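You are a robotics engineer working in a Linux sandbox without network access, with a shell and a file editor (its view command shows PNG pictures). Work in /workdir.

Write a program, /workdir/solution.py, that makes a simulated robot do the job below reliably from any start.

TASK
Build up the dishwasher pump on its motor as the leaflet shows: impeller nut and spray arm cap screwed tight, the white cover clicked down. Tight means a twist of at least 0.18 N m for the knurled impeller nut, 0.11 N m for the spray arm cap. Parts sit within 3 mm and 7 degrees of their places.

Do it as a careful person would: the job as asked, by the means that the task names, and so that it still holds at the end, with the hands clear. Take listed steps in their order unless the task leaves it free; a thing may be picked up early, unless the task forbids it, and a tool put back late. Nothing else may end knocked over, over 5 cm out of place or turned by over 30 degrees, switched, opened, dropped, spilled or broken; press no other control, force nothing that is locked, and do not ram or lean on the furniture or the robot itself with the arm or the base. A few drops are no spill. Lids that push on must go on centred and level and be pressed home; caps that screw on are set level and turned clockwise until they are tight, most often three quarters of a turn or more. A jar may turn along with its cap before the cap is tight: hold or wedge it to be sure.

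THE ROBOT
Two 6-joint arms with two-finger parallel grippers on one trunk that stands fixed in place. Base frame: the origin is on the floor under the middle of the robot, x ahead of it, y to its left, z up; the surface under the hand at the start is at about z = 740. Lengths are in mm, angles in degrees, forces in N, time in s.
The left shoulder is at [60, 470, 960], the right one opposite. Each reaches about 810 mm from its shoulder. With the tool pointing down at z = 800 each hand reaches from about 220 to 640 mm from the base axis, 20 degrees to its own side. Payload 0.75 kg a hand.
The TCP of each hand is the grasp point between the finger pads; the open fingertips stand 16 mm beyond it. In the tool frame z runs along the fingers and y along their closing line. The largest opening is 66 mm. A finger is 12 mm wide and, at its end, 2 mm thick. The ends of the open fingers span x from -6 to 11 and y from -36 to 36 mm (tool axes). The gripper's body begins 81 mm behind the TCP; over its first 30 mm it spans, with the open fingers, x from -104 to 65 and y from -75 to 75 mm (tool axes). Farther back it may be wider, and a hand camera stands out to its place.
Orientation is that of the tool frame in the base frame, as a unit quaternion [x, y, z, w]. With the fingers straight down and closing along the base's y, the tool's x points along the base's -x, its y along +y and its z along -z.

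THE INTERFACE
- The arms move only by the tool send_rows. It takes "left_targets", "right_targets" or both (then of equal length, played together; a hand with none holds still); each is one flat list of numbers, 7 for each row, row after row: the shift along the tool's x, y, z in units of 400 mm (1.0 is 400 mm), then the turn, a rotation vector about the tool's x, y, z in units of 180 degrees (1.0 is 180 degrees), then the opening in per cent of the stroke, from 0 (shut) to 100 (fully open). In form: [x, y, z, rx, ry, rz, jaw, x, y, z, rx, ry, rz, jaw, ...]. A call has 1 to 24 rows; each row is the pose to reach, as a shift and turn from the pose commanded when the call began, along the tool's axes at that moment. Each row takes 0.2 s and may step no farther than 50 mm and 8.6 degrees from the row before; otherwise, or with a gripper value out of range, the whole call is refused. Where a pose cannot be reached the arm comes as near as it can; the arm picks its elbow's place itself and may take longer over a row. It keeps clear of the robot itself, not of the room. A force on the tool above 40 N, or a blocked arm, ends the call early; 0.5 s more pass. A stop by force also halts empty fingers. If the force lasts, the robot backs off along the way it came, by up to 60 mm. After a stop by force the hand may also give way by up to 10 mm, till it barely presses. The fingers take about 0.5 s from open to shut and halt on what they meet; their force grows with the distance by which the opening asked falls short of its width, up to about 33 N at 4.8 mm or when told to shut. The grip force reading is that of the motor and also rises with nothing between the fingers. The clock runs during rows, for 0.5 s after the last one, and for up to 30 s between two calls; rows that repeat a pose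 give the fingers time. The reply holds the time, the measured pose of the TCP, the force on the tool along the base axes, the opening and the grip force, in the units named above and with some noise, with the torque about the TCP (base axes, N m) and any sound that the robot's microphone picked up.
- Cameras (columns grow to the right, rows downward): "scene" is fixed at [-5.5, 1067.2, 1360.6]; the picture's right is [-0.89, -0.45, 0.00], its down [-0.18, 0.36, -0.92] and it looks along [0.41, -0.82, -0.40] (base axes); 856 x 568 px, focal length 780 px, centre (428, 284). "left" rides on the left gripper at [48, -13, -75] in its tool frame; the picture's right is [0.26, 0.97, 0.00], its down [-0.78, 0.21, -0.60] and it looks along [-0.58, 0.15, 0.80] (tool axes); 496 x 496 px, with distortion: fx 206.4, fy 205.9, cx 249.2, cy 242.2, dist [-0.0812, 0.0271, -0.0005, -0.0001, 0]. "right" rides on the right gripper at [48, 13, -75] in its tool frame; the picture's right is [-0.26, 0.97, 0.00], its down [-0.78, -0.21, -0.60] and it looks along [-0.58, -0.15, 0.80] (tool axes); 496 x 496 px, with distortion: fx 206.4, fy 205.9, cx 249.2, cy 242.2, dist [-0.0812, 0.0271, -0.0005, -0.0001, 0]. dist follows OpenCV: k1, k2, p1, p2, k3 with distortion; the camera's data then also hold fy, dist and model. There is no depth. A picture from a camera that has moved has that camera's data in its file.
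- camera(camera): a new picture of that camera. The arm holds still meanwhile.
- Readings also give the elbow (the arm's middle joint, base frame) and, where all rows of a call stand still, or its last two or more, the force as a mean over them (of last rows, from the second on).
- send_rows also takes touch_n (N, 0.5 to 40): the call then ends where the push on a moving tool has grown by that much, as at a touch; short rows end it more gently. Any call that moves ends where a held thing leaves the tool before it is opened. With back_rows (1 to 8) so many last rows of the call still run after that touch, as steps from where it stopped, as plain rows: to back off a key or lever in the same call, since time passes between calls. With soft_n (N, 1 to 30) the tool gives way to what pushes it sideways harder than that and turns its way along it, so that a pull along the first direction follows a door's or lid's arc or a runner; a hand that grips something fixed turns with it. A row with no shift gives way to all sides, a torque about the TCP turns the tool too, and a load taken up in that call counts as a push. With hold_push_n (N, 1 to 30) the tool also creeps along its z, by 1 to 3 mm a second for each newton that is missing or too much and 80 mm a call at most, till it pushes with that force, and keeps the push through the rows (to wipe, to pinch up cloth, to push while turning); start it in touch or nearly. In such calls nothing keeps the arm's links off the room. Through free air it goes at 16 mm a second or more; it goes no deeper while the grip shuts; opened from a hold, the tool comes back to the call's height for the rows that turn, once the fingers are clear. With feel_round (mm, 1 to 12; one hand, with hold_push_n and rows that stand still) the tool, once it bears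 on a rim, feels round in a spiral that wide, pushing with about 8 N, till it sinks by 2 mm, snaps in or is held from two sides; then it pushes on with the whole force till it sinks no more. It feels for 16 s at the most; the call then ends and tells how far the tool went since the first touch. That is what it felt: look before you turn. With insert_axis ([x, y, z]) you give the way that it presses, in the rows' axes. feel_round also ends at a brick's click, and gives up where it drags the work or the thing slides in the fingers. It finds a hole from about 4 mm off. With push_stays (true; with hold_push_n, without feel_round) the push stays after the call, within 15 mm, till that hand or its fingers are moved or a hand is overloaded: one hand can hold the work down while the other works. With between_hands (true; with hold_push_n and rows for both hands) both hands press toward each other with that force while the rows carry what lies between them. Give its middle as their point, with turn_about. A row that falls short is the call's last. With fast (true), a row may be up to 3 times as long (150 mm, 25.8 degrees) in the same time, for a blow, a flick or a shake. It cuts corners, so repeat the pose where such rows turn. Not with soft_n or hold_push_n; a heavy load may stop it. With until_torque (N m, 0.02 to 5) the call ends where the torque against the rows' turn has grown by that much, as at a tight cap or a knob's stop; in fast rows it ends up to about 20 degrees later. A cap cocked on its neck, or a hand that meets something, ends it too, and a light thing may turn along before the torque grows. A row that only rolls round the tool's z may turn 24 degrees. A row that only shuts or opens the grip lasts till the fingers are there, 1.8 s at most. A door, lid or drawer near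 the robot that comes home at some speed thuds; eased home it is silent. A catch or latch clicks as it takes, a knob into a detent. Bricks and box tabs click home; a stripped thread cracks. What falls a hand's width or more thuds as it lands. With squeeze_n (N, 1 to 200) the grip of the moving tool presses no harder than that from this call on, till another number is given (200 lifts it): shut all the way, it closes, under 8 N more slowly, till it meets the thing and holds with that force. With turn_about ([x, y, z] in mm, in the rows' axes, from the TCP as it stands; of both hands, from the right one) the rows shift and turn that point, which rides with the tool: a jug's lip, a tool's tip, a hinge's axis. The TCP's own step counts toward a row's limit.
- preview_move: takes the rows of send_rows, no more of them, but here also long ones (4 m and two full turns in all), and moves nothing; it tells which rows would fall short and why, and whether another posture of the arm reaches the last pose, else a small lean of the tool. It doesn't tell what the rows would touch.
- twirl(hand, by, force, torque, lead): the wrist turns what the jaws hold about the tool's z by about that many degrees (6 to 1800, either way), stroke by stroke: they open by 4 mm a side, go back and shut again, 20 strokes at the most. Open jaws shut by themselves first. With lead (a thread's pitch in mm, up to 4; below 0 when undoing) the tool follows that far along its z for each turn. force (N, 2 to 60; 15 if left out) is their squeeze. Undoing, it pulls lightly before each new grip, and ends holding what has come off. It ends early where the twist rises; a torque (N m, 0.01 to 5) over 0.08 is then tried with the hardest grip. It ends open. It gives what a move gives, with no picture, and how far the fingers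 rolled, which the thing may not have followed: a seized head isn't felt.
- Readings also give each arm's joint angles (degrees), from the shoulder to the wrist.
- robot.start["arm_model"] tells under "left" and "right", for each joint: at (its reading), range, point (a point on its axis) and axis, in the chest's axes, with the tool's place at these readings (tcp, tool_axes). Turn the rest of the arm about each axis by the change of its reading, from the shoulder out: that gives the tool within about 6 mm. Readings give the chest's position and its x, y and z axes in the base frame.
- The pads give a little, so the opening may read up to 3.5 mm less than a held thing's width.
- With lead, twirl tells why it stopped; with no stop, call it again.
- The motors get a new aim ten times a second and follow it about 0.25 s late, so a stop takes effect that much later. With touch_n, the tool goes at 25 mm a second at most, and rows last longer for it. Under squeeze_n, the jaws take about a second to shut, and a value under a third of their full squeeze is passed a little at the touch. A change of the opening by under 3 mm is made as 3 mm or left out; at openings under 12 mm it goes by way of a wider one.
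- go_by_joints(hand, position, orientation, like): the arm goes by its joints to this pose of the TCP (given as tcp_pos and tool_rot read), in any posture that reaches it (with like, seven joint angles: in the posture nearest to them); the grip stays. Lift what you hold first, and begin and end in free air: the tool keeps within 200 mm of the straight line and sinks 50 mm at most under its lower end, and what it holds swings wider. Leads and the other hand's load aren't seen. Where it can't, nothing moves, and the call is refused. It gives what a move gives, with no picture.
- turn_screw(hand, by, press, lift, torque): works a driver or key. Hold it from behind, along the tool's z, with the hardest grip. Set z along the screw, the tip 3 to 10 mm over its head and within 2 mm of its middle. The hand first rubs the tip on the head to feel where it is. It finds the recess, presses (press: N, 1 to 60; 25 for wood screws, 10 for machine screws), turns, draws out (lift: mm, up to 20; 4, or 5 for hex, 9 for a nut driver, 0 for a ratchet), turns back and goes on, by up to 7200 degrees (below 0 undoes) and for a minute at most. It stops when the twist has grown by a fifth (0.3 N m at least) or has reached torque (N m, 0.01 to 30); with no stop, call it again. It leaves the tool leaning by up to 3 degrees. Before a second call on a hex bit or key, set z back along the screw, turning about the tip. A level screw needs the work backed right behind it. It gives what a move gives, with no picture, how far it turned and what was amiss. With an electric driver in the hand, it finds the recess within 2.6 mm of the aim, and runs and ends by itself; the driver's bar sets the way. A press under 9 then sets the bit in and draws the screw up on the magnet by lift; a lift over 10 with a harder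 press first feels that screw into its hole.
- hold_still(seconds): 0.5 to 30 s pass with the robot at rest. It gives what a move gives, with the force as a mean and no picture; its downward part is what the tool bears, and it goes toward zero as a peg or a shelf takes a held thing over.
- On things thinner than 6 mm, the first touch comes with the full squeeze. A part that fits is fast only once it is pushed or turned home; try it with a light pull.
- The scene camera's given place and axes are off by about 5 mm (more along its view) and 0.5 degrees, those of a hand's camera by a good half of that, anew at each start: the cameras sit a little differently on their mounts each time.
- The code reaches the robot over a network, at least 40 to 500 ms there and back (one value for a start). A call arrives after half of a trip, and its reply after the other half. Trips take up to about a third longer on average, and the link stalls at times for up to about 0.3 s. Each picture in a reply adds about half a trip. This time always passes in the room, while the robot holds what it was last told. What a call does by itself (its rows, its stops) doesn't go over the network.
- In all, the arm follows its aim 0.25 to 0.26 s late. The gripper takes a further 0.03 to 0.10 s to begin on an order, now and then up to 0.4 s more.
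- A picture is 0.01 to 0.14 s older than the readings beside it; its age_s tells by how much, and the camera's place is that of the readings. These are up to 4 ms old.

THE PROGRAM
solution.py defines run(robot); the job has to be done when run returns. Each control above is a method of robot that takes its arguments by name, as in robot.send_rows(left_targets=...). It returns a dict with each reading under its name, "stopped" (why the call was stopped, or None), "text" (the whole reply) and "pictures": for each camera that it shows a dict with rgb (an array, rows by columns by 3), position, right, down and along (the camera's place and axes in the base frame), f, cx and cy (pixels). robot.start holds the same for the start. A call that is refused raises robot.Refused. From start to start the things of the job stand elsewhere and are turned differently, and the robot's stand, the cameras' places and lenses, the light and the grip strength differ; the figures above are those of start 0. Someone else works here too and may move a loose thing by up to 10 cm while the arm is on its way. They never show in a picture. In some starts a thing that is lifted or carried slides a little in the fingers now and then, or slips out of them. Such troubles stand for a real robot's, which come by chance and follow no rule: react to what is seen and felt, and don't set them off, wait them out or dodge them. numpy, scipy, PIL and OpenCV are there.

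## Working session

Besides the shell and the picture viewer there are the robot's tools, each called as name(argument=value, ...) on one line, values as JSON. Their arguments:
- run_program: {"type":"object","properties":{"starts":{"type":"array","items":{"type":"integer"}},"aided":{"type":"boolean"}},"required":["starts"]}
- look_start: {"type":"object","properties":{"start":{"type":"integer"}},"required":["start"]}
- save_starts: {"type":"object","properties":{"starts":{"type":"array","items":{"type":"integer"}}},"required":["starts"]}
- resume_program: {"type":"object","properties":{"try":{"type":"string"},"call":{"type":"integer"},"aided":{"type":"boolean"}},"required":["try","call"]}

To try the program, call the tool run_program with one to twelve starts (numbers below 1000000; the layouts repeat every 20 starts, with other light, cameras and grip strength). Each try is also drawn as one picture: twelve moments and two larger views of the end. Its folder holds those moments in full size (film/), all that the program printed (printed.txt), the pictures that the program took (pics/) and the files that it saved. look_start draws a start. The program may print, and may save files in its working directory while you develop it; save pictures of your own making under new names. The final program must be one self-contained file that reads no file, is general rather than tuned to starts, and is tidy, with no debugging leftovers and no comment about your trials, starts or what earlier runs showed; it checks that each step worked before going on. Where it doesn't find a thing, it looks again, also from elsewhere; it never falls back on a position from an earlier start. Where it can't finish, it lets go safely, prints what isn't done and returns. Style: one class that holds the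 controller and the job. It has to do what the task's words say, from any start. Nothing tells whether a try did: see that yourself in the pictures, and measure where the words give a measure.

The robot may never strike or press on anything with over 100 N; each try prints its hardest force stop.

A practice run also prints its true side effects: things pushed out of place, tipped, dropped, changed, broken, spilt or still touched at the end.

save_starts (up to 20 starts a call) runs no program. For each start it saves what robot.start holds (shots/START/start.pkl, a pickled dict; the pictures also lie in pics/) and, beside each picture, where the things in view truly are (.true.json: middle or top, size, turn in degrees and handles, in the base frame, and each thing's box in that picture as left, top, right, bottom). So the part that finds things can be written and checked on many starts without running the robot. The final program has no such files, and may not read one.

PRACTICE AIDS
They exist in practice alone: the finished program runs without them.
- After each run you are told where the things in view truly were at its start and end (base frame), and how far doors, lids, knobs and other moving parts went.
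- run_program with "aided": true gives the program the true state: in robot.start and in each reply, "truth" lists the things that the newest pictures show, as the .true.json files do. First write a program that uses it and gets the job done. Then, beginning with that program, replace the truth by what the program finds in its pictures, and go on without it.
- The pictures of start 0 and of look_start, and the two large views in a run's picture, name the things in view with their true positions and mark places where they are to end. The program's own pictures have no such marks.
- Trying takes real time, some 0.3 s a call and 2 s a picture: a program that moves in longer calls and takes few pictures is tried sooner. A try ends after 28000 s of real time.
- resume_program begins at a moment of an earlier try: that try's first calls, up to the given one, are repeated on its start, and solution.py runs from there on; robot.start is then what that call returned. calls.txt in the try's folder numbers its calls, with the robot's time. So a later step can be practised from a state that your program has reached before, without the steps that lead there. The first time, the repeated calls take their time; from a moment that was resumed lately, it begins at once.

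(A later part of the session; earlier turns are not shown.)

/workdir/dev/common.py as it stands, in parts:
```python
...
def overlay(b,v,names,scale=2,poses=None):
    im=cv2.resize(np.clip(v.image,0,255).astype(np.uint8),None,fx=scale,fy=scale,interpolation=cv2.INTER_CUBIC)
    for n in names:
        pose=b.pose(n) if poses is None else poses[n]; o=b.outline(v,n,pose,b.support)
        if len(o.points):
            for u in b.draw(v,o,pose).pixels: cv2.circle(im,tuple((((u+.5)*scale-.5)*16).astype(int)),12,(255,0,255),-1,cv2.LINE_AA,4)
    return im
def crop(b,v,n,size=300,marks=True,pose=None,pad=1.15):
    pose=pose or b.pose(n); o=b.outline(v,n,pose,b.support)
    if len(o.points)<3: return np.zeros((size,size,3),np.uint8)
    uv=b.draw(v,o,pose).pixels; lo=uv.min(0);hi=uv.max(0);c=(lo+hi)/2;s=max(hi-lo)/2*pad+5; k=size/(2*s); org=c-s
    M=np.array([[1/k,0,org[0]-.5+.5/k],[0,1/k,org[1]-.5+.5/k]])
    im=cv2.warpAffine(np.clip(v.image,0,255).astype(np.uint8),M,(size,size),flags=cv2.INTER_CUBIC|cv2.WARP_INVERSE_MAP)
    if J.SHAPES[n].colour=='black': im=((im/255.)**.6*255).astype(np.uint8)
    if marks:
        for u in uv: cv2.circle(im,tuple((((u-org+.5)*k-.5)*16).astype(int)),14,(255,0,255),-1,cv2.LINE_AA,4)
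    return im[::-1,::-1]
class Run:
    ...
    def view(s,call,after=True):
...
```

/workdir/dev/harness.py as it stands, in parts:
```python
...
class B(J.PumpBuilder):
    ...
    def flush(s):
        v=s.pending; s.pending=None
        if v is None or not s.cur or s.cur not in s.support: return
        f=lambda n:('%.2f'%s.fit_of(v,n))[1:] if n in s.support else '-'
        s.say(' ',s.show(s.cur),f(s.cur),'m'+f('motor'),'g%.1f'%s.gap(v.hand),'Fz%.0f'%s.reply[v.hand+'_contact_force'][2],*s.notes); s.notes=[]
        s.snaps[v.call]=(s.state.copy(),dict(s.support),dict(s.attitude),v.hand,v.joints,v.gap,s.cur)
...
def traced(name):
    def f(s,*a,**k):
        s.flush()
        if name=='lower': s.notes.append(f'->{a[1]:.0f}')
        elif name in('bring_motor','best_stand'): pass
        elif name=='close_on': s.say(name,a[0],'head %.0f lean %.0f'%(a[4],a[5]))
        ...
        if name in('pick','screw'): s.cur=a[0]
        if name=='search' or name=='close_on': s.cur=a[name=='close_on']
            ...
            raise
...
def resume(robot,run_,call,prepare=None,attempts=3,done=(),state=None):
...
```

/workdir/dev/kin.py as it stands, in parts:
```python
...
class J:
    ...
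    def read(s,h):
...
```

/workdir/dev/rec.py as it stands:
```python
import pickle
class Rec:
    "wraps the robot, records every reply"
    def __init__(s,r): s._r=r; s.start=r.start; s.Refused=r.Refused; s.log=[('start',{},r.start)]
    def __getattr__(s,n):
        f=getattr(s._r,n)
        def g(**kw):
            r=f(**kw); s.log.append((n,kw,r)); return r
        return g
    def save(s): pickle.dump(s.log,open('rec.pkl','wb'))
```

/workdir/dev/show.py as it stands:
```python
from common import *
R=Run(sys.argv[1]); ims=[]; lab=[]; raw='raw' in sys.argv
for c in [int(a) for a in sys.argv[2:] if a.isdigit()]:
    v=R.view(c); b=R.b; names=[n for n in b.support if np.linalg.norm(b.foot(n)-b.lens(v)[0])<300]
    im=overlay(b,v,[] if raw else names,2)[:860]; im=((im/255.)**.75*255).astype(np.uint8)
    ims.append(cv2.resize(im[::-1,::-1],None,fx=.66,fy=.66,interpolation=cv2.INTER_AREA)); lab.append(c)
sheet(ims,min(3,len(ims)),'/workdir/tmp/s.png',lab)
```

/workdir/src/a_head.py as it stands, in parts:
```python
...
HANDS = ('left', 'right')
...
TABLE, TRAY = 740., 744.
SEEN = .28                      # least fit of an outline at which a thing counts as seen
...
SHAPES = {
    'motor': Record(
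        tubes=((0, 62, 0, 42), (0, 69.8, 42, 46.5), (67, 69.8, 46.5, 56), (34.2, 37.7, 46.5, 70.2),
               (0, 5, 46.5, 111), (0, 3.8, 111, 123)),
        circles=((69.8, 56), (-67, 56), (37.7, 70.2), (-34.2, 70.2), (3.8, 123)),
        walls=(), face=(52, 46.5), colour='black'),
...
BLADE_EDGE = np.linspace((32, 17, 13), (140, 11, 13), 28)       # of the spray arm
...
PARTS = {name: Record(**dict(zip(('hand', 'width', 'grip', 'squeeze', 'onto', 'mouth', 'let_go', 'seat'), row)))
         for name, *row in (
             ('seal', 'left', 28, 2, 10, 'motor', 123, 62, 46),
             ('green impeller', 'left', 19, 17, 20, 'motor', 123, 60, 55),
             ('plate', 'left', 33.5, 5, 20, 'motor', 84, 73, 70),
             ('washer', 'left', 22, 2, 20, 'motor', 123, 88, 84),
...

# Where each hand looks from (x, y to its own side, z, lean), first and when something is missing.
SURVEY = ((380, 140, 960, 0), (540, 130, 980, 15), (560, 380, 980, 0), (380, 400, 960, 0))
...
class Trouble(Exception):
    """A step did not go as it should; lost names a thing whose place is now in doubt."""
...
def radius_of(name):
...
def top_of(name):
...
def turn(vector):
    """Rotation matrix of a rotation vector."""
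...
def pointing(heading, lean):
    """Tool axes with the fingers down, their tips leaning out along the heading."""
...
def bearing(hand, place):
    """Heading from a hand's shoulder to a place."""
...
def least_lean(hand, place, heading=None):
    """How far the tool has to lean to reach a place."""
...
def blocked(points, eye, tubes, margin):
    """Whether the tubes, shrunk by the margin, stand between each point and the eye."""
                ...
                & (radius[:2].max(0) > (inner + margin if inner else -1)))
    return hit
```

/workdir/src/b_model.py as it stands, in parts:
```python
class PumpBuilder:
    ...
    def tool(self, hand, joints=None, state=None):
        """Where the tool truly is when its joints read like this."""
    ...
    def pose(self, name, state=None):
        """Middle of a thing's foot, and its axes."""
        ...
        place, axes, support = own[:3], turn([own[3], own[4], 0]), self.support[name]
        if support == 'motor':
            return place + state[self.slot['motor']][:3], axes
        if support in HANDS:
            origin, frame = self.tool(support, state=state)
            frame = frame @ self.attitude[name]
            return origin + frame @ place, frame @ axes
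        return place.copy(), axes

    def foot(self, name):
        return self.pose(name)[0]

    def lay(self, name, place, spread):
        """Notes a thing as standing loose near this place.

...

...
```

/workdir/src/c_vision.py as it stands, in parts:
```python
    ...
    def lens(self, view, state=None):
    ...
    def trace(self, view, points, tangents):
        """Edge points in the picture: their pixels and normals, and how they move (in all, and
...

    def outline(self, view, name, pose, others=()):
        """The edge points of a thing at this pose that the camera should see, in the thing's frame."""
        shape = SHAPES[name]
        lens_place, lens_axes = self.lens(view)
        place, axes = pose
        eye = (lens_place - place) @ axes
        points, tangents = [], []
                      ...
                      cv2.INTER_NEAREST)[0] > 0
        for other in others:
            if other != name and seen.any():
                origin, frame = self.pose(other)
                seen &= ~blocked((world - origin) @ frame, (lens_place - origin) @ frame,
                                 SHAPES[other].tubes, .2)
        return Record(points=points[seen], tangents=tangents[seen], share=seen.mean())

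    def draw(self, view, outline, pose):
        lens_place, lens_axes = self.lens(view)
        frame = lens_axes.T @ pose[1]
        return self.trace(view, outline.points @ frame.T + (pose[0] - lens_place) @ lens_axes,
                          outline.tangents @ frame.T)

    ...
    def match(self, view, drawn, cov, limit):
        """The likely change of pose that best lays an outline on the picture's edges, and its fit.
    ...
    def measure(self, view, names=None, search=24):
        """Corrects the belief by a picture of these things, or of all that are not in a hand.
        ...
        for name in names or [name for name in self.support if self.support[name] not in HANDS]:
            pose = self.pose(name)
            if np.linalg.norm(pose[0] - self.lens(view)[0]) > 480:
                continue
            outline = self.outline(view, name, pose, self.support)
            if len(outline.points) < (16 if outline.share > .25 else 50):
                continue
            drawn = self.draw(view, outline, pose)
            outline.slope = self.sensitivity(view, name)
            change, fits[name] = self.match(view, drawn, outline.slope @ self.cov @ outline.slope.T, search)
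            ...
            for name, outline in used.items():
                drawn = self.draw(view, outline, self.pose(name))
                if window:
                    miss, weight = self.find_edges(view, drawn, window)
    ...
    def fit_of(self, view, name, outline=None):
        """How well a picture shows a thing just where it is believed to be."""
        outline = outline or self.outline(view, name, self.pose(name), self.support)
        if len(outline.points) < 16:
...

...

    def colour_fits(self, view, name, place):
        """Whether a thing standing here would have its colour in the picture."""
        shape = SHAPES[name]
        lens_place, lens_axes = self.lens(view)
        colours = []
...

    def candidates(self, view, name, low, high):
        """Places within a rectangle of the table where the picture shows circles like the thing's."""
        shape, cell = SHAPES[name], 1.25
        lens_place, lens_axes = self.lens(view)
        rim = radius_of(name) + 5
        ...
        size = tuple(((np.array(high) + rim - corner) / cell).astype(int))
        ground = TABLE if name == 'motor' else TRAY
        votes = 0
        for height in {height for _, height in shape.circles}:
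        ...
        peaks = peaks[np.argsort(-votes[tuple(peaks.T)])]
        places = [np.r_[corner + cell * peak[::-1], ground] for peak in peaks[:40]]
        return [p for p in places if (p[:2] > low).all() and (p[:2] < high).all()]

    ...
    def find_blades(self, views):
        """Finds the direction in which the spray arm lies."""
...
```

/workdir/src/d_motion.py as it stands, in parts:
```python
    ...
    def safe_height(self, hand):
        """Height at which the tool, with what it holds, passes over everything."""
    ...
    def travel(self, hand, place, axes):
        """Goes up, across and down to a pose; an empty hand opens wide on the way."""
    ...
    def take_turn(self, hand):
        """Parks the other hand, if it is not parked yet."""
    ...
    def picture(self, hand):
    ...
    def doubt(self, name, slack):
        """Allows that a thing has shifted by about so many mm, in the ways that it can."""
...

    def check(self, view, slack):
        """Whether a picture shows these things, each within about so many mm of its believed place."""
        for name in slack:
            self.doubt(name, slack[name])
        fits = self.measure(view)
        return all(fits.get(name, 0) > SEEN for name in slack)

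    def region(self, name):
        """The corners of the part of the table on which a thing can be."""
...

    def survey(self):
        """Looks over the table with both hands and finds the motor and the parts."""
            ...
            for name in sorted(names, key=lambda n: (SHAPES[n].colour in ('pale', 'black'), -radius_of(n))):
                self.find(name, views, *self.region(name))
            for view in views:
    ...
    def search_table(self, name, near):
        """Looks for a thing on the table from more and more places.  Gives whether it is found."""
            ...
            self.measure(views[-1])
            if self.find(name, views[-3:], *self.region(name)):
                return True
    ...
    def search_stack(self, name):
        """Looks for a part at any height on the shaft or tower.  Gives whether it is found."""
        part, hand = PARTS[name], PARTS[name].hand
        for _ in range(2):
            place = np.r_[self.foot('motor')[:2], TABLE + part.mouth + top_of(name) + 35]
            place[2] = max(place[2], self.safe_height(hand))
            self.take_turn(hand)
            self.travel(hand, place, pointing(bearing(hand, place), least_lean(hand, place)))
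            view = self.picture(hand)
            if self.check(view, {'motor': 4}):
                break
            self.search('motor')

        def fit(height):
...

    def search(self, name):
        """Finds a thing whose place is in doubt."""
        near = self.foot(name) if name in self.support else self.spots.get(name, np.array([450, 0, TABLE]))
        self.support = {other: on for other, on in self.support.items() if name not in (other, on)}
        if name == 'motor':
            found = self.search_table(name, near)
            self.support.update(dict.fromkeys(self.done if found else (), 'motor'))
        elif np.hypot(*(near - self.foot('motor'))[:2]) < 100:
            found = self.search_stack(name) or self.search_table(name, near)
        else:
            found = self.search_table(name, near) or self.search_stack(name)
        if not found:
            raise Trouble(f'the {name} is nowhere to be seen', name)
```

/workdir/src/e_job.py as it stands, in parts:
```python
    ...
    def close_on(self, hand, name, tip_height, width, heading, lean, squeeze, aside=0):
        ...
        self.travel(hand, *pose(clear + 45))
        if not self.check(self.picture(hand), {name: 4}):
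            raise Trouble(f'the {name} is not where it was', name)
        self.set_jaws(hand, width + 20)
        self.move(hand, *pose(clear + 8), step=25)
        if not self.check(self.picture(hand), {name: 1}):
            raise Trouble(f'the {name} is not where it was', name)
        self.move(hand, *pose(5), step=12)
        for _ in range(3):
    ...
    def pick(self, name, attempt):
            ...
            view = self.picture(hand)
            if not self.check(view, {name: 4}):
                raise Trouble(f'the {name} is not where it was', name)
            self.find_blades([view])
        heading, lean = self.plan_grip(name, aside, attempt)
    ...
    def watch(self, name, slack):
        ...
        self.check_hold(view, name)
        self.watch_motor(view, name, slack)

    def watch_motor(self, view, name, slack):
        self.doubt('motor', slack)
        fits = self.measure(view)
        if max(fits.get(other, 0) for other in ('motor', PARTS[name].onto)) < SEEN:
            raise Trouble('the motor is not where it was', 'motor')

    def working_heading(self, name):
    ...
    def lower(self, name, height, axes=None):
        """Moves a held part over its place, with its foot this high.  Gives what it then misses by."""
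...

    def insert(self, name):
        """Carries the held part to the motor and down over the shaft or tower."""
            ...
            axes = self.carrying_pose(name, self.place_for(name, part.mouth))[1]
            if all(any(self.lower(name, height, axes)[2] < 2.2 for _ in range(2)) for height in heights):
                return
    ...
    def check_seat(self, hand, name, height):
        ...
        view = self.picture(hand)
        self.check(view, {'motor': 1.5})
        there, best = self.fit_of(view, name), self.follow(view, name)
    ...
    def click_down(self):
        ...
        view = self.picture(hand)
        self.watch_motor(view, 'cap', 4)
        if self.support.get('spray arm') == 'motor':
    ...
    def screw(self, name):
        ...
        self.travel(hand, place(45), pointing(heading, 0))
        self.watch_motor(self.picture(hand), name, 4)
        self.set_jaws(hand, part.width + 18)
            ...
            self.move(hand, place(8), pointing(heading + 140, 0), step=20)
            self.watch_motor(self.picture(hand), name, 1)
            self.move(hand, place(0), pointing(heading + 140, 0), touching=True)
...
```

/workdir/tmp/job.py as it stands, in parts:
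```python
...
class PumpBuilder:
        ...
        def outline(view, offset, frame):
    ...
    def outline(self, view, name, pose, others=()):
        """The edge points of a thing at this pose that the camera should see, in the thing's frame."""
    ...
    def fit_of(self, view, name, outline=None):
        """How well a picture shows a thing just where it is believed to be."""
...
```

```bash
cd /workdir && cat runs/032_start8/trace.txt | cut -c1-170
```

```text
[504] check_seat right cover 74
[507]   0.1 0.5 75.2 t0.2 (-1 1 75 t0) .56 m.65 g65.8 Fz1
[507] click_down
[517]   0.0 0.4 75.8 t0.1 (-1 1 75 t0) .46 m.53 g65.9 Fz-2
[528]   STOP  ['heard: snap']
[535] pick lower ring 0
[535] close_on right head 36 lean 8
[540]   -49.2 -288.9 4.9 t0.0 (-50 -289 4 t0) .80 m.00 g65.8 Fz1
[545]   -49.4 -288.9 4.8 t0.0 (-50 -289 4 t0) .73 m.00 g59.8 Fz2
[549]    shut 38.2 tool miss [0.3 1.4 0.4] F [-0.4, 0.1, 0.3]
[552]   -50.6 -288.4 39.0 t0.7 (-51 -289 39 t0) .70 m.00 g38.2 Fz-2
[560]   -1.8 0.3 197.1 t0.3 (-2 1 196 t1) .65 m.61 g38.2 Fz-2
[562]   1.1 0.5 189.8 t0.3 (1 1 189 t1) .65 m.60 g38.2 Fz1 ->185
[564]   0.6 -0.2 177.3 t0.0 (0 0 177 t1) .69 m.62 g38.2 Fz1 ->179
[566]   0.2 0.9 176.0 t0.2 (0 1 175 t1) .69 m.62 g38.2 Fz-0 ->174
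[568]   0.8 0.4 170.1 t3.9 (0 0 169 t6) .73 m.63 g38.2 Fz1 ->169 SHIFT[ 0.3  0.1 -1.1]0.43>0.72
[570]   0.3 0.5 162.2 t3.8 (0 1 161 t6) .67 m.66 g38.2 Fz1 ->160
[573]   0.7 0.2 135.1 t4.4 (0 0 134 t6) .62 m.66 g38.2 Fz2 ->137
[578] check_seat right lower ring 133
[581]   0.2 -0.0 133.0 t0.1 (0 0 132 t0) .69 m.57 g65.9 Fz1
[581] click_down
[581] pick spray arm 0
[587]   25.9 -361.9 4.5 t0.0 (27 -362 4 t0) .69 m.00 g65.9 Fz1
[587] close_on right head -2 lean 8
[593]   25.7 -361.9 4.5 t0.0 (27 -362 4 t0) .66 m.00 g65.9 Fz1
[596]   25.8 -362.1 4.5 t0.1 (27 -362 4 t0) .72 m.00 g65.9 Fz2
[601]    shut 49.3 tool miss [1.3 0.2 0.7] F [0.5, -0.2, -0.7]
[604]   26.2 -361.6 39.3 t0.4 (27 -362 39 t0) .59 m.00 g49.3 Fz-3
[604] blade -1.6785168725750381
[613]   -0.2 0.6 194.7 t0.5 (0 1 192 t1) .61 m.28 g49.3 Fz-3
[615]   -0.7 0.1 183.5 t0.4 (-1 0 180 t1) .63 m.28 g49.3 Fz0 ->185
[617]   0.9 -1.0 178.1 t0.2 (1 -1 176 t1) .62 m.28 g49.3 Fz0 ->179
[619]   -0.5 1.5 180.3 t0.4 (-1 1 177 t1) .62 m.27 g49.3 Fz-2 ->179
[621]   -0.6 0.6 179.4 t0.2 (-1 1 176 t1) .61 m.27 g49.3 Fz0 ->179
[623]   -0.4 0.6 175.5 t0.2 (-1 1 173 t1) .61 m.28 g49.3 Fz-0 ->174
[625]   0.1 0.8 172.2 t0.2 (0 1 170 t1) .60 m.28 g49.3 Fz0 ->169
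[627]   0.0 0.6 171.8 t0.2 (0 0 169 t1) .60 m.28 g49.3 Fz-2 ->169
[629]   0.0 -0.2 186.4 t0.0 (0 0 184 t1) .62 m.26 g49.3 Fz-3 ->185
[631]   0.2 0.4 184.2 t0.2 (0 0 182 t1) .63 m.27 g49.3 Fz-0 ->179
[633]   0.3 0.2 173.9 t0.0 (0 0 172 t1) .61 m.28 g49.3 Fz0 ->174
[635]   -0.0 -0.1 168.3 t0.0 (0 0 166 t1) .58 m.27 g49.3 Fz-0 ->169
[637]   -0.2 -0.1 160.8 t0.1 (-1 0 158 t1) .53 m.30 g49.3 Fz-3 ->160
[640]   -0.3 0.0 143.1 t0.1 (-1 0 140 t1) .43 m.30 g49.3 Fz-0 ->144
[645] check_seat right spray arm 141
[648]   -0.1 0.1 141.0 t0.1 (-1 0 140 t0) .50 m.29 g65.9 Fz-2
[648] click_down
[648] pick upper ring 0
[648] close_on right head 44 lean 8
[653]   1.3 -176.8 5.2 t0.1 (1 -176 4 t0) .80 m.39 g65.9 Fz1
[658]   1.5 -176.7 5.2 t0.1 (1 -176 4 t0) .78 m.00 g60.0 Fz1
[662]    shut 38.1 tool miss [ 0.4  0.2 -0.3] F [1.4, 0.9, -0.5]
[665]   2.6 -175.3 40.9 t1.0 (2 -175 40 t0) .69 m.00 g38.1 Fz-2
[672]   -0.4 0.4 197.2 t0.6 (-1 1 196 t1) .63 m.36 g38.1 Fz-2
[674]   0.9 0.2 183.8 t0.4 (0 0 183 t1) .65 m.38 g38.1 Fz1 ->185
[676]   0.6 0.1 179.6 t0.2 (0 0 179 t1) .65 m.40 g38.1 Fz1 ->179
[678]   0.3 -0.2 174.8 t0.1 (0 0 175 t1) .67 m.42 g38.1 Fz0 ->174
[680]   -0.0 0.3 170.2 t0.1 (-1 0 170 t1) .72 m.45 g38.1 Fz1 ->169
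[682]   0.1 -0.0 160.6 t0.0 (-1 0 160 t1) .65 m.47 g38.1 Fz1 ->162
[687] check_seat right upper ring 159
[690]   0.1 0.1 158.9 t0.1 (-1 0 158 t0) .71 m.40 g65.9 Fz1
[690] click_down
[690] pick cap 0
[690] close_on right head 48 lean 8
[695]   -78.9 -212.9 4.4 t0.1 (-80 -215 4 t0) .73 m.45 g65.9 Fz1
[700]   -79.0 -212.8 4.4 t0.1 (-80 -215 4 t0) .68 m.38 g60.0 Fz3
[705]    shut 38.6 tool miss [-0.1  0.4 -0.5] F [0.1, 0.3, -0.7]
[708]   -79.0 -213.1 38.8 t0.2 (-80 -215 39 t0) .69 m.37 g38.6 Fz-3
[715]   -0.8 -1.1 197.1 t0.3 (-1 -1 197 t0) .67 m.43 g38.6 Fz-2
[717]   -0.2 0.3 188.2 t0.1 (0 1 188 t0) .67 m.44 g38.6 Fz0 ->186
[719]   0.4 0.5 181.7 t0.2 (0 1 181 t0) .67 m.45 g38.6 Fz1 ->180
[721]   0.5 0.6 178.2 t0.2 (0 1 178 t0) .68 m.46 g38.6 Fz0 ->175
[723]   0.6 0.6 177.9 t0.2 (0 1 177 t0) .68 m.46 g38.6 Fz-0 ->175
[725]   0.2 -0.1 185.5 t0.1 (0 0 185 t0) .66 m.45 g38.6 Fz-2 ->186
[727]   0.4 0.6 183.0 t0.1 (0 1 183 t0) .66 m.44 g38.6 Fz0 ->180
[729]   0.2 0.1 176.1 t0.0 (0 0 176 t0) .70 m.48 g38.6 Fz1 ->175
[731]   0.3 0.3 175.2 t0.1 (0 1 175 t0) .69 m.48 g38.6 Fz0 ->174
[736] check_seat right cap 173.5
[739]   -0.2 0.0 173.4 t0.0 (0 0 173 t0) .70 m.41 g65.9 Fz2
[739] click_down
[739] screw cap
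[748]   -0.0 0.3 172.6 t0.0 (0 0 173 t0) .63 m.56 g65.9 Fz-3
[754]   0.2 0.3 172.1 t0.2 (0 0 173 t0) .56 m.37 g57.0 Fz1
[754] TROUBLE the motor is not where it was
[755] search motor
[790] TROUBLE the motor is nowhere to be seen
```

```bash
cd /workdir/dev && export OMP_NUM_THREADS=1 && python show.py 032_start8 621 754 761 2>&1 | tail -3; cat > t9.py <<'E'
from common import *
R=Run('032_start8')
for c in (517,560,613,621,640,672,715,731,748,754):
    v=R.view(c); b=R.b; o=[]
    for n in b.support:
        if 'motor' in (n,b.support[n]):
            ol=b.outline(v,n,b.pose(n),b.support)
            if len(ol.points)>5: o.append(f'{n} {len(ol.points)} {ol.share:.2f} {b.fit_of(v,n):.2f};')
    print(c,*o)
print([i for i,l in enumerate(R.L) if l[0]=='camera' and i>750])
E
python t9.py
```

```text
    h=s.L[call][1]['camera']
      ~~~~~~~~~~~~^^^^^^^^^^
KeyError: 'camera'
517 cover 233 1.00 0.46; motor 33 0.07 0.53; filter 301 0.75 0.74;
560 cover 219 0.78 0.58; motor 76 0.17 0.61; filter 259 0.64 0.76; plate 19 0.07 0.86;
613 lower ring 91 0.58 0.08; cover 172 0.61 0.29; motor 75 0.16 0.28; filter 256 0.64 0.46; plate 25 0.10 0.41;
621 lower ring 77 0.45 0.08; cover 193 0.65 0.35; motor 73 0.16 0.27; filter 248 0.61 0.50; plate 27 0.10 0.37;
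640 cover 301 0.85 0.33; motor 65 0.13 0.30; filter 222 0.54 0.54; plate 32 0.10 0.37;
672 lower ring 6 0.04 0.00; cover 219 0.78 0.37; spray arm 103 0.67 0.45; motor 72 0.16 0.36; filter 260 0.65 0.60; plate 14 0.05 0.00;
715 upper ring 100 0.56 0.71; cover 161 0.58 0.41; spray arm 58 0.38 0.48; motor 78 0.17 0.43; filter 260 0.65 0.61; plate 16 0.06 0.25;
731 upper ring 81 0.39 0.71; cover 152 0.51 0.39; spray arm 57 0.33 0.58; motor 73 0.15 0.48; filter 248 0.60 0.58; plate 19 0.07 0.25;
748 upper ring 62 0.35 0.61; cover 121 0.51 0.41; spray arm 49 0.34 0.26; cap 109 1.00 0.63; motor 38 0.09 0.56; filter 280 0.70 0.53; plate 19 0.08 0.73;
754 upper ring 80 0.36 0.60; cover 111 0.40 0.24; spray arm 61 0.33 0.28; cap 146 1.00 0.56; motor 24 0.05 0.37; filter 239 0.57 0.59;
[754, 763, 765, 768, 771, 775, 778, 780, 784, 787, 790]
```

View /workdir/tmp/s.png

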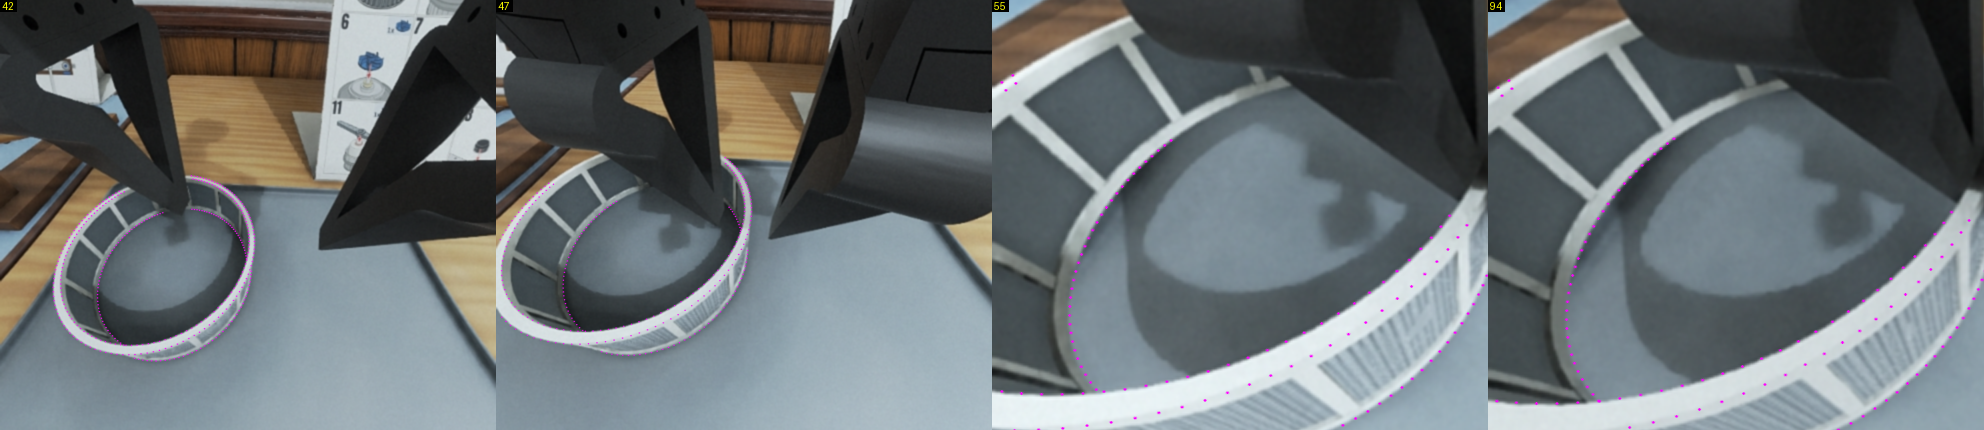

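```bash
cd /workdir/dev && export OMP_NUM_THREADS=1 && rm ../tmp/s.png; python show.py 032_start8 621 731 754 2>&1 | tail -3
```

```text
(no output)
```

View /workdir/tmp/s.png

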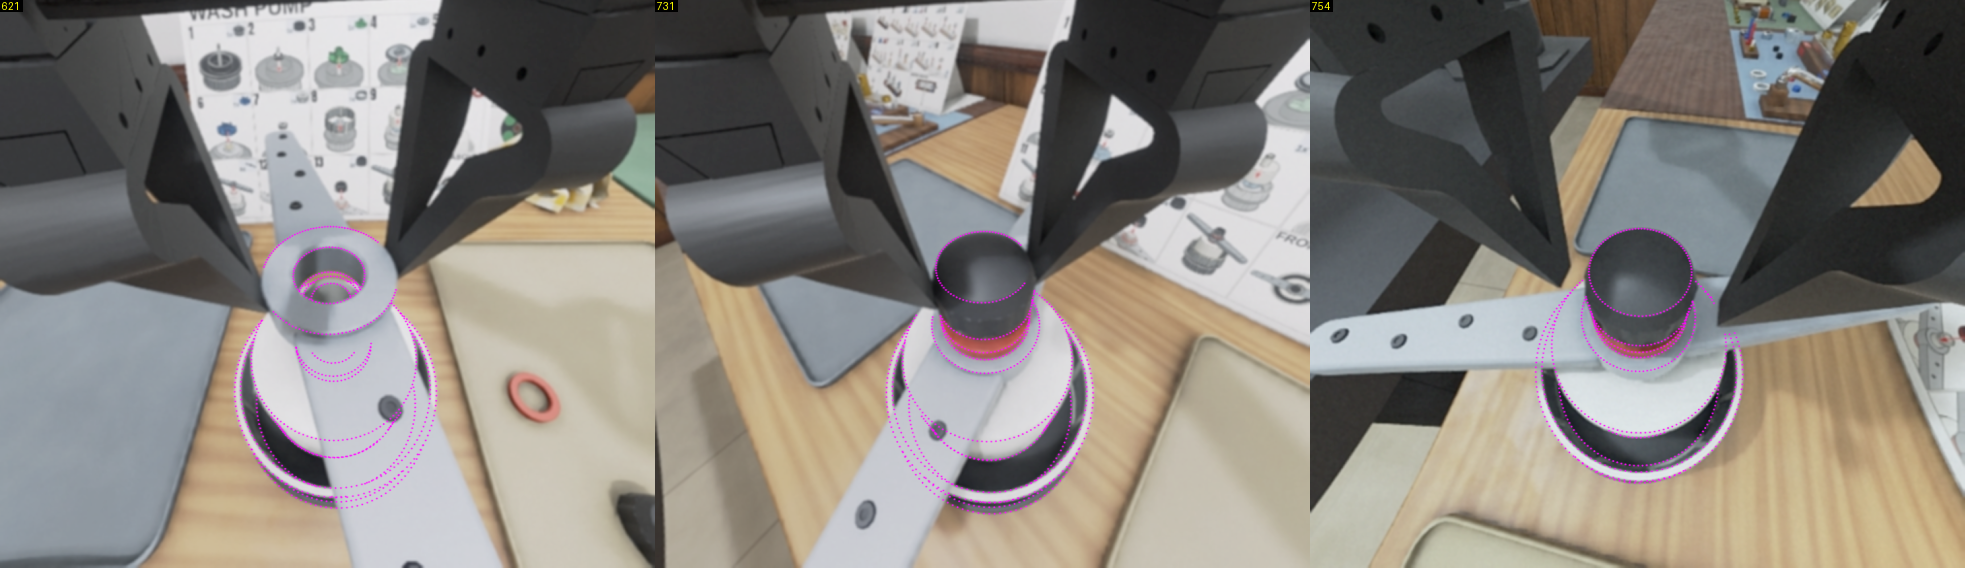

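```bash
cd /workdir && python - <<'E'
def sub(f,*pairs):
    s=open(f).read()
    for a,b in zip(pairs[::2],pairs[1::2]):
        assert s.count(a)==1,(f,a,s.count(a)); s=s.replace(a,b)
    open(f,'w').write(s)
open('dev/ed.py','w').write('''def sub(f,*pairs):
    f='/workdir/src/'+f if '/' not in f else f
    s=open(f).read()
    for a,b in zip(pairs[::2],pairs[1::2]):
        assert s.count(a)==1,(f,a,s.count(a)); s=s.replace(a,b)
    open(f,'w').write(s)
def fn(f,name,new):
    "replaces a method"
    import re
    f='/workdir/src/'+f; s=open(f).read(); a=s.index('    def '+name+'('); m=re.search(r'\\n\\n    (def |@|# ---)|\\n\\n\\ndef |\\Z',s[a:]); 
    open(f,'w').write(s[:a]+new.strip('\\n')+s[a+m.start():])
''')
E
cd dev && python - <<'E'
from ed import *
sub('a_head.py','''    return hit
''','''    return hit


def behind_blades(points, eye):
    """Whether the spray arm's blades stand between each point and the eye."""
    share = (BLADE_EDGE[0, 2] - points[:, 2]) / (eye[2] - points[:, 2] + 1e-9)
    out, aside, _ = np.abs(points + share[:, None] * (eye - points)).T
    return (share > 0) & (share < 1) & (out > 16) & (out < 150) & (aside < 22 - out / 18)
''')
sub('b_model.py','''        if support == 'motor':
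            return place + state[self.slot['motor']][:3], axes
        if support in HANDS:
            origin, frame = self.tool(support, state=state)
            frame = frame @ self.attitude[name]
            return origin + frame @ place, frame @ axes
        return place.copy(), axes
''','''        if support in HANDS:
            origin, frame = self.tool(support, state=state)
            frame = frame @ self.attitude[name]
            return origin + frame @ place, frame @ axes
        if name == 'spray arm':
            axes = axes @ turn([0, 0, self.blade])
        return place + (state[self.slot['motor']][:3] if support == 'motor' else 0), axes
''','''    def lay(self''','''    def landmark(self, name):
        """What shows best where a thing is: the motor is hidden once the filter is on."""
        return 'filter' if name == 'motor' and 'filter' in self.done else name

    def lay(self''')
sub('c_vision.py','''                seen &= ~blocked((world - origin) @ frame, (lens_place - origin) @ frame,
                                 SHAPES[other].tubes, .2)
''','''                sight = (world - origin) @ frame, (lens_place - origin) @ frame
                seen &= ~blocked(*sight, SHAPES[other].tubes, .2)
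                if other == 'spray arm':
                    seen &= ~behind_blades(*sight)
''','''    def outline(self, view, name, pose, others=()):
        """The edge points of a thing at this pose that the camera should see, in the thing's frame."""
''','''    def outline(self, view, name):
        """The edge points of a thing that the camera should see, in the thing's frame."""
''','''        place, axes = pose
        eye =''','''        place, axes = self.pose(name)
        eye =''','        for other in others:\n            if other != name and seen','        for other in self.support:\n            if other != name and seen',
'''    def draw(self, view, outline, pose):
        lens_place, lens_axes = self.lens(view)
        frame = lens_axes.T @ pose[1]
        return self.trace(view, outline.points @ frame.T + (pose[0] - lens_place) @ lens_axes,
''','''    def draw(self, view, name, outline):
        (lens_place, lens_axes), (place, axes) = self.lens(view), self.pose(name)
        frame = lens_axes.T @ axes
        return self.trace(view, outline.points @ frame.T + (place - lens_place) @ lens_axes,
''','''            pose = self.pose(name)
            if np.linalg.norm(pose[0] - self.lens(view)[0]) > 480:
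                continue
            outline = self.outline(view, name, pose, self.support)
''','''            if np.linalg.norm(self.foot(name) - self.lens(view)[0]) > 480:
                continue
            outline = self.outline(view, name)
''','drawn = self.draw(view, outline, pose)\n            outline.slope','drawn = self.draw(view, name, outline)\n            outline.slope',
'drawn = self.draw(view, outline, self.pose(name))\n                if window','drawn = self.draw(view, name, outline)\n                if window',
'outline or self.outline(view, name, self.pose(name), self.support)','outline or self.outline(view, name)',
'drawn = self.draw(view, outline, self.pose(name))\n        return','drawn = self.draw(view, name, outline)\n        return',
'''    def colour_fits(self, view, name, place):
        """Whether a thing standing here would have its colour in the picture."""
        shape = SHAPES[name]
''','''    def colour_fits(self, view, name):
        """Whether the picture has a thing's colour where the thing is believed to be."""
        shape, place = SHAPES[name], self.foot(name)
''','''        shape, cell = SHAPES[name], 1.25
''','''        mark = self.landmark(name)
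        shape, cell = SHAPES[mark], 1.25
''','''        ground = TABLE if name == 'motor' else TRAY
''','''        ground = TRAY if name != 'motor' else TABLE if mark == name else TABLE + PARTS[mark].seat
''','''[np.r_[corner + cell * peak[::-1], ground] for peak in peaks[:40]]
        return [p for p in places if (p[:2] > low).all() and (p[:2] < high).all()]''','''corner + cell * peaks[:40, ::-1]
        return places[((places > low) & (places < high)).all(1)][:15]''')
fn('c_vision.py','find','''
    def find(self, name, views):
        """Searches the pictures for a thing that stands free of the known ones, and measures it."""
        kept = self.state.copy(), self.cov.copy(), dict(self.support)
        taken = [(self.foot(other)[:2], .8 * (radius_of(other) + radius_of(name)))
                 for other in self.support if other != name and self.support[other] == 'table']
        mark, sightings = self.landmark(name), []
        for view in views:
            for place in self.candidates(view, name):
                if any(np.linalg.norm(place - middle) < least for middle, least in taken):
                    continue
                self.lay(name, place, 40)
                outline = self.outline(view, mark)
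                if len(outline.points) >= 12 and outline.share > .5 and self.colour_fits(view, mark):
                    fit = self.match(view, self.draw(view, mark, outline), np.diag([1, 1, 1, 0, 0, 0]), 2)[1]
                    if fit > SEEN:
                        sightings.append(Record(view=view, place=place, score=(fit - SEEN) * outline.share))
        for sighting in sightings:
            near = [s for s in sightings if np.linalg.norm(s.place - sighting.place) < 30]
            sighting.backing = 2 * sighting.score + sum(
                max([s.score for s in near if s.view is view], default=0) for view in views)
        best = max(sightings, key=lambda sighting: sighting.backing, default=None)
        if best is None or best.score < .15:
            self.state, self.cov, self.support = kept
            return False
        self.lay(name, best.place, 40)
        self.measure(best.view, [mark], search=3)
        for view in views:
            if view is not best.view:
                self.measure(view, [mark])
        if name == 'spray arm':
            self.find_blades(views)
        return True
''')
sub('c_vision.py','''    def candidates(self, view, name, low, high):
        """Places within a rectangle of the table where the picture shows circles like the thing's."""
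''','''    def candidates(self, view, name):
        """Places on the table where the picture shows circles like the thing's."""
        low, high = REGIONS[PARTS[name].hand if name in PARTS else name]
''')
sub('a_head.py','''# Where each hand looks''','''# The corners of the part of the table on which the motor and each hand's parts can be.
REGIONS = {'motor': ((230, -230), (730, 230)), 'left': ((200, -180), (780, 560)), 'right': ((200, -600), (780, 180))}
# Where each hand looks''')
s=open('../src/d_motion.py').read(); a=s.index('    def region('); b=s.index('    def survey('); open('../src/d_motion.py','w').write(s[:a]+s[b:])
sub('d_motion.py','self.find(name, views, *self.region(name))','self.find(name, views)','views[-3:], *self.region(name))','views[-3:])',
'''        return all(fits.get(name, 0) > SEEN for name in slack)''','''        return fits.get(self.landmark(name), 0) > SEEN''',
'''    def check(self, view, slack):
        """Whether a picture shows these things, each within about so many mm of its believed place."""
        for name in slack:
            self.doubt(name, slack[name])
        fits = self.measure(view)
        return fits.get(self.landmark(name), 0) > SEEN''','''    def check(self, view, name, slack):
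        """Makes sure that a picture shows a thing within about so many mm of its believed place."""
        self.doubt(name, slack)
        if self.measure(view).get(self.landmark(name), 0) < SEEN:
            raise Trouble(f'the {name} is not where it was', name)''',
'''        for _ in range(2):
            place = np.r_[self.foot('motor')[:2], TABLE + part.mouth + top_of(name) + 35]
            place[2] = max(place[2], self.safe_height(hand))
            self.take_turn(hand)
            self.travel(hand, place, pointing(bearing(hand, place), least_lean(hand, place)))
            view = self.picture(hand)
            if self.check(view, {'motor': 4}):
                break
            self.search('motor')
''','''        place = np.r_[self.foot('motor')[:2], max(TABLE + part.mouth + top_of(name) + 35, self.safe_height(hand))]
        self.take_turn(hand)
        self.travel(hand, place, pointing(bearing(hand, place), least_lean(hand, place)))
        view = self.picture(hand)
        self.check(view, 'motor', 4)
''')
fn('d_motion.py','search','''
    def search(self, name):
        """Finds a thing whose place is in doubt."""
        near = self.foot(name) if name in self.support else self.spots.get(name, np.array([450, 0, TABLE]))
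        if name == 'motor':
            found = self.search_table(name, near)
        else:
            self.support.pop(name, None)
            at_motor = np.hypot(*(near - self.foot('motor'))[:2]) < 100
            found = at_motor and self.search_stack(name) or self.search_table(name, near) or self.search_stack(name)
        if not found:
            raise Trouble(f'the {name} is nowhere to be seen', name)
''')
sub('e_job.py','''        if not self.check(self.picture(hand), {name: 4}):
            raise Trouble(f'the {name} is not where it was', name)
''','''        self.check(self.picture(hand), name, 4)
''','''        if not self.check(self.picture(hand), {name: 1}):
            raise Trouble(f'the {name} is not where it was', name)
''','''        self.check(self.picture(hand), name, 1)
''','''            if not self.check(view, {name: 4}):
                raise Trouble(f'the {name} is not where it was', name)
''','''            self.check(view, name, 4)
''','''        self.watch_motor(view, name, slack)

    def watch_motor(self, view, name, slack):
        self.doubt('motor', slack)
        fits = self.measure(view)
        if max(fits.get(other, 0) for other in ('motor', PARTS[name].onto)) < SEEN:
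            raise Trouble('the motor is not where it was', 'motor')
''','''        self.check(view, 'motor', slack)
''',"self.check(view, {'motor': 1.5})","self.check(view, 'motor', 1.5)","self.watch_motor(view, 'cap', 4)","self.check(view, 'motor', 4)",
"self.watch_motor(self.picture(hand), name, 4)","self.check(self.picture(hand), 'motor', 4)","self.watch_motor(self.picture(hand), name, 1)","self.check(self.picture(hand), 'motor', 1)",
'''            if all(any(self.lower(name, height, axes)[2] < 2.2 for _ in range(2)) for height in heights):''','''            if all(self.sink(name, height, axes) for height in heights):''',
'''    def insert(self''','''    def sink(self, name, height, axes):
        """Lowers a held part to this height.  Gives whether it gets there, rather than catching."""
        extra = 0
        for _ in range(3):
            miss = self.lower(name, height - extra, axes)[2] - extra
            if miss < 2.2 or self.reply[self.support[name] + '_contact_force'][2] > 4:
                break
            extra += 2
        return miss < 2.2

    def insert(self''')
sub('/workdir/dev/common.py',"pose=b.pose(n) if poses is None else poses[n]; o=b.outline(v,n,pose,b.support)","o=b.outline(v,n)","for u in b.draw(v,o,pose).pixels","for u in b.draw(v,n,o).pixels","pose=pose or b.pose(n); o=b.outline(v,n,pose,b.support)","o=b.outline(v,n)","uv=b.draw(v,o,pose).pixels","uv=b.draw(v,n,o).pixels")
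sub('/workdir/dev/harness.py',"'m'+f('motor')","'m'+f(s.landmark('motor'))","elif name in('bring_motor','best_stand'): pass","elif name in('bring_motor','best_stand') or name=='click_down' and s.clicked: pass")
E
sed -i 's/b.outline(v,n,b.pose(n),b.support)/b.outline(v,n)/' t9.py; cat >> t9.py <<'E'
for c in (763,765,768,771,775,778,780,784,787,790):
    v=R.view(c,False); b=R.b; b.support.update(dict.fromkeys(b.done+['cap'],'motor')); b.support['motor']='table'; b.state[b.slot['motor']][:2]=0
    b.lay('motor',(300,100),1); print(c,b.find('motor',[v]),b.foot('motor'))
E
export OMP_NUM_THREADS=1; python t9.py; cat t3.py
```

```text
517 cover 233 1.00 0.46; motor 33 0.07 0.53; filter 301 0.75 0.74;
560 cover 219 0.78 0.58; motor 76 0.17 0.61; filter 259 0.64 0.76; plate 19 0.07 0.86;
613 cover 87 0.31 0.54; motor 32 0.07 0.61; filter 119 0.30 0.74; plate 10 0.04 0.00;
621 cover 105 0.35 0.51; motor 29 0.06 0.62; filter 136 0.33 0.78; plate 10 0.04 0.00;
640 cover 233 0.66 0.42; motor 27 0.05 0.67; filter 143 0.35 0.78; plate 13 0.04 0.00;
672 lower ring 6 0.04 0.00; cover 158 0.56 0.53; spray arm 105 0.68 0.42; motor 48 0.11 0.56; filter 194 0.48 0.78;
715 upper ring 100 0.56 0.71; cover 115 0.42 0.59; spray arm 58 0.39 0.49; motor 55 0.12 0.66; filter 195 0.49 0.80;
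731 upper ring 81 0.39 0.71; cover 101 0.34 0.60; spray arm 58 0.34 0.58; motor 52 0.11 0.69; filter 176 0.43 0.78; plate 7 0.03 0.00;
748 upper ring 62 0.35 0.61; cover 83 0.35 0.55; spray arm 49 0.33 0.27; cap 109 1.00 0.63; motor 38 0.09 0.56; filter 204 0.51 0.74; plate 19 0.08 0.73;
754 upper ring 80 0.36 0.60; cover 71 0.25 0.39; spray arm 60 0.32 0.27; cap 146 1.00 0.56; motor 24 0.05 0.37; filter 194 0.46 0.75;
[754, 763, 765, 768, 771, 775, 778, 780, 784, 787, 790]
763 True [376.19  12.65 740.  ]
765 False [300. 100. 740.]
768 False [300. 100. 740.]
771 False [300. 100. 740.]
775 False [300. 100. 740.]
778 False [300. 100. 740.]
780 False [300. 100. 740.]
784 False [300. 100. 740.]
787 False [300. 100. 740.]
790 False [300. 100. 740.]
from common import *
ORDER={'left':['green impeller','blue impeller','plate','filter','motor','washer','seal','nut'],'right':['lower ring','upper ring','cover','spray arm','cap']}
def run(s):
    b,V,G=survey(s); t0=time.time(); msg=''
    for h in J.HANDS:
        W=[v for v in V if v.hand==h]
        for n in ORDER[h]:
            lo,hi=((250,-200),(720,200)) if n=='motor' else ((200,-50),(780,560)) if h=='left' else ((200,-600),(780,50))
            ok=b.find(n,W,lo,hi)
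            if not ok: msg+=f' MISSING {n}'
        for v in W: b.measure(v)
    E={n:min((b.foot(n)-g[:3] for g in G[n]),key=np.linalg.norm) for n in b.support}
    print(s,round(time.time()-t0,1),msg,' '.join(f"{n[:3]} {e[0]:.0f},{e[1]:.0f},{e[2]:.0f}" for n,e in E.items()))
    return b,V,G
if __name__=='__main__':
    for s in range(20,30):
        b,V,G=run(s)
        for h in J.HANDS: print('    ',b.state[b.slot[h]][:11])
```

```bash
cd /workdir/dev && python - <<'E'
from ed import *
sub('c_vision.py','''                if len(outline.points) >= 12 and outline.share > .5 and self.colour_fits(view, mark):
''','''                share = outline.share * (1 if mark == name else 2)      # the stack hides half of its landmark
                if len(outline.points) >= 12 and share > .5 and self.colour_fits(view, mark):
''','score=(fit - SEEN) * outline.share','score=(fit - SEEN) * share')
sub('/workdir/dev/t3.py',"b.find(n,W,lo,hi)","b.find(n,W)")
E
export OMP_NUM_THREADS=1; python t9.py | tail -10; (python t3.py | grep -v '^    ' | cut -c1-220)
```

```text
763 True [376.19  12.65 740.  ]
765 False [300. 100. 740.]
768 True [376.16  13.04 740.  ]
771 False [300. 100. 740.]
775 False [300. 100. 740.]
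778 False [300. 100. 740.]
780 False [300. 100. 740.]
784 False [300. 100. 740.]
787 False [300. 100. 740.]
790 False [300. 100. 740.]
20 17.5  gre 2,2,-2 blu 2,1,-1 pla 2,2,1 fil 2,2,1 mot 1,1,-0 was 2,1,0 sea 1,1,0 nut 2,1,-0 low 2,1,1 upp 1,0,-0 cov 2,1,1 spr 2,1,0 cap 1,1,-0
21 17.5  gre -0,-7,0 blu -0,-8,-0 pla 1,-6,0 fil 1,-8,0 mot -2,-9,-0 was -0,-7,-1 sea -1,-7,0 nut 0,-9,-0 low 1,-4,1 upp 2,-2,1 cov 1,-3,2 spr 2,-2,0 cap 2,-3,-2
22 17.5  gre -1,0,1 blu -1,-1,0 pla -0,0,1 fil -1,-2,1 mot -2,-2,-0 was -1,-0,0 sea -1,-0,0 nut -1,-1,1 low -3,-2,0 upp -3,-1,-0 cov -2,-3,1 spr -3,-2,-0 cap -3,-2,-1
23 17.3  gre 0,3,-0 blu 1,3,-0 pla 0,4,1 fil 0,3,1 mot 1,2,-0 was 1,3,-0 sea 1,3,0 nut 1,4,0 low 2,2,1 upp 2,3,2 cov 3,3,2 spr 3,3,1 cap 2,2,0
24 17.3  gre 2,-3,-1 blu 4,-3,-1 pla 3,-3,-0 fil 2,-3,2 mot 2,-4,-0 was 3,-4,-1 sea 3,-4,-1 nut 4,-4,-0 low 1,-2,1 upp 1,-3,1 cov 1,-3,2 spr 1,-2,0 cap 2,-2,-0
25 16.8  gre 1,2,-0 blu 1,1,-1 pla 2,2,0 fil 1,1,1 mot 0,1,-0 was 1,1,-0 sea 0,2,-0 nut 1,1,0 low -1,1,0 upp -0,0,1 cov 0,0,1 spr -1,0,0 cap 0,1,-1
26 16.9  gre 6,1,-0 blu 7,1,-0 pla 6,2,1 fil 6,2,1 mot 7,1,-0 was 7,1,-1 sea 6,1,0 nut 7,1,-0 low 7,1,0 upp 7,1,1 cov 8,1,1 spr 8,1,0 cap 8,1,-1
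27 17.3  gre 3,-3,-1 blu 3,-4,0 pla 4,-2,0 fil 3,-4,1 mot 1,-4,-0 was 2,-3,-1 sea 1,-2,-1 nut 3,-5,0 low -2,-2,1 upp -1,-2,1 cov -1,-4,1 spr -3,-3,-1 cap -1,-2,0
28 17.0  gre 6,-0,1 blu 6,-1,-0 pla 6,0,1 fil 6,-0,1 mot 5,-1,-0 was 5,-1,0 sea 5,-1,0 nut 6,-1,0 low 4,-2,-0 upp 4,-2,0 cov 5,-2,1 spr 4,-2,-0 cap 5,-1,-1
29 16.9  gre -2,2,-1 blu -1,3,-0 pla -2,3,-0 fil -2,3,1 mot -1,2,-0 was -1,2,0 sea -2,2,2 nut -1,3,-0 low -1,3,0 upp -2,3,0 cov -2,2,2 spr -2,2,0 cap -2,2,-0
```

```bash
cd /workdir && cat > solution.py <<'E'
import sys; sys.path.insert(0,'/workdir/dev')
import harness
def run(robot): harness.resume(robot,'032_start8',738,None,2)
E
```

```text
(no output)
```

resume_program(try="032_start8", call=738, aided=true)

```text
start 8: the program ran to its end; ended at 1185 s after 244 calls; force stops 0; side effects: none; picture: runs/033_start8/film.png
truly, at the start (base frame, mm): dishwasher pump motor middle [372.0, 11.0, 801.0], turned -97.0 degrees; shaft seal middle [321.0, 179.0, 748.0], turned -92.0 degrees; green drain impeller middle [391.0, 270.0, 758.0], turned -63.0 degrees; pump plate middle [366.0, 398.0, 750.0], turned -50.0 degrees; brass washer middle [391.0, 177.0, 748.0], turned -92.0 degrees; blue wash impeller middle [476.0, 205.0, 754.0], turned -92.0 degrees; mesh filter middle [510.0, 354.0, 766.0], turned -92.0 degrees; red bearing ring middle [373.0, -165.0, 748.0], turned -91.0 degrees; red bearing ring middle [322.0, -278.0, 748.0], turned 25.0 degrees; spray arm middle [399.0, -351.0, 753.0], turned -1.0 degrees; knurled impeller nut middle [556.0, 203.0, 750.0], turned -92.0 degrees; pump cover middle [482.0, -208.0, 795.0], turned -91.0 degrees; spray arm cap middle [292.0, -204.0, 757.0], turned -91.0 degrees;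 spray arm tray middle [401.0, -266.0, 746.0], turned -91.0 degrees; wide pump tray middle [439.0, 291.0, 746.0], turned -92.0 degrees; pump leaflet middle [720.0, -2.0, 873.0], turned -90.0 degrees
truly, at the end (base frame, mm): dishwasher pump motor middle [372.0, 11.0, 801.0], turned -97.0 degrees; mesh filter middle [373.0, 11.0, 809.0], turned -133.0 degrees; red bearing ring middle [372.0, 10.0, 902.0], turned 2.0 degrees; spray arm middle [372.0, 11.0, 889.0], turned 172.0 degrees; pump cover middle [372.0, 11.0, 865.0], turned 96.0 degrees; spray arm cap middle [372.0, 11.0, 921.0], turned 69.0 degrees; spray arm tray middle [401.0, -266.0, 746.0], turned -91.0 degrees; wide pump tray middle [439.0, 291.0, 746.0], turned -92.0 degrees; ginger tin middle [385.0, -735.0, 778.0], turned -95.0 degrees; nutmeg tin middle [465.0, -735.0, 778.0], turned -84.0 degrees; swivel spout middle [650.0, 555.0, 792.0], turned -90.0 degrees
910 cap: the cap does not get tight
The pump is built up.
calls 983 clock 1184.9 cpu 4
```

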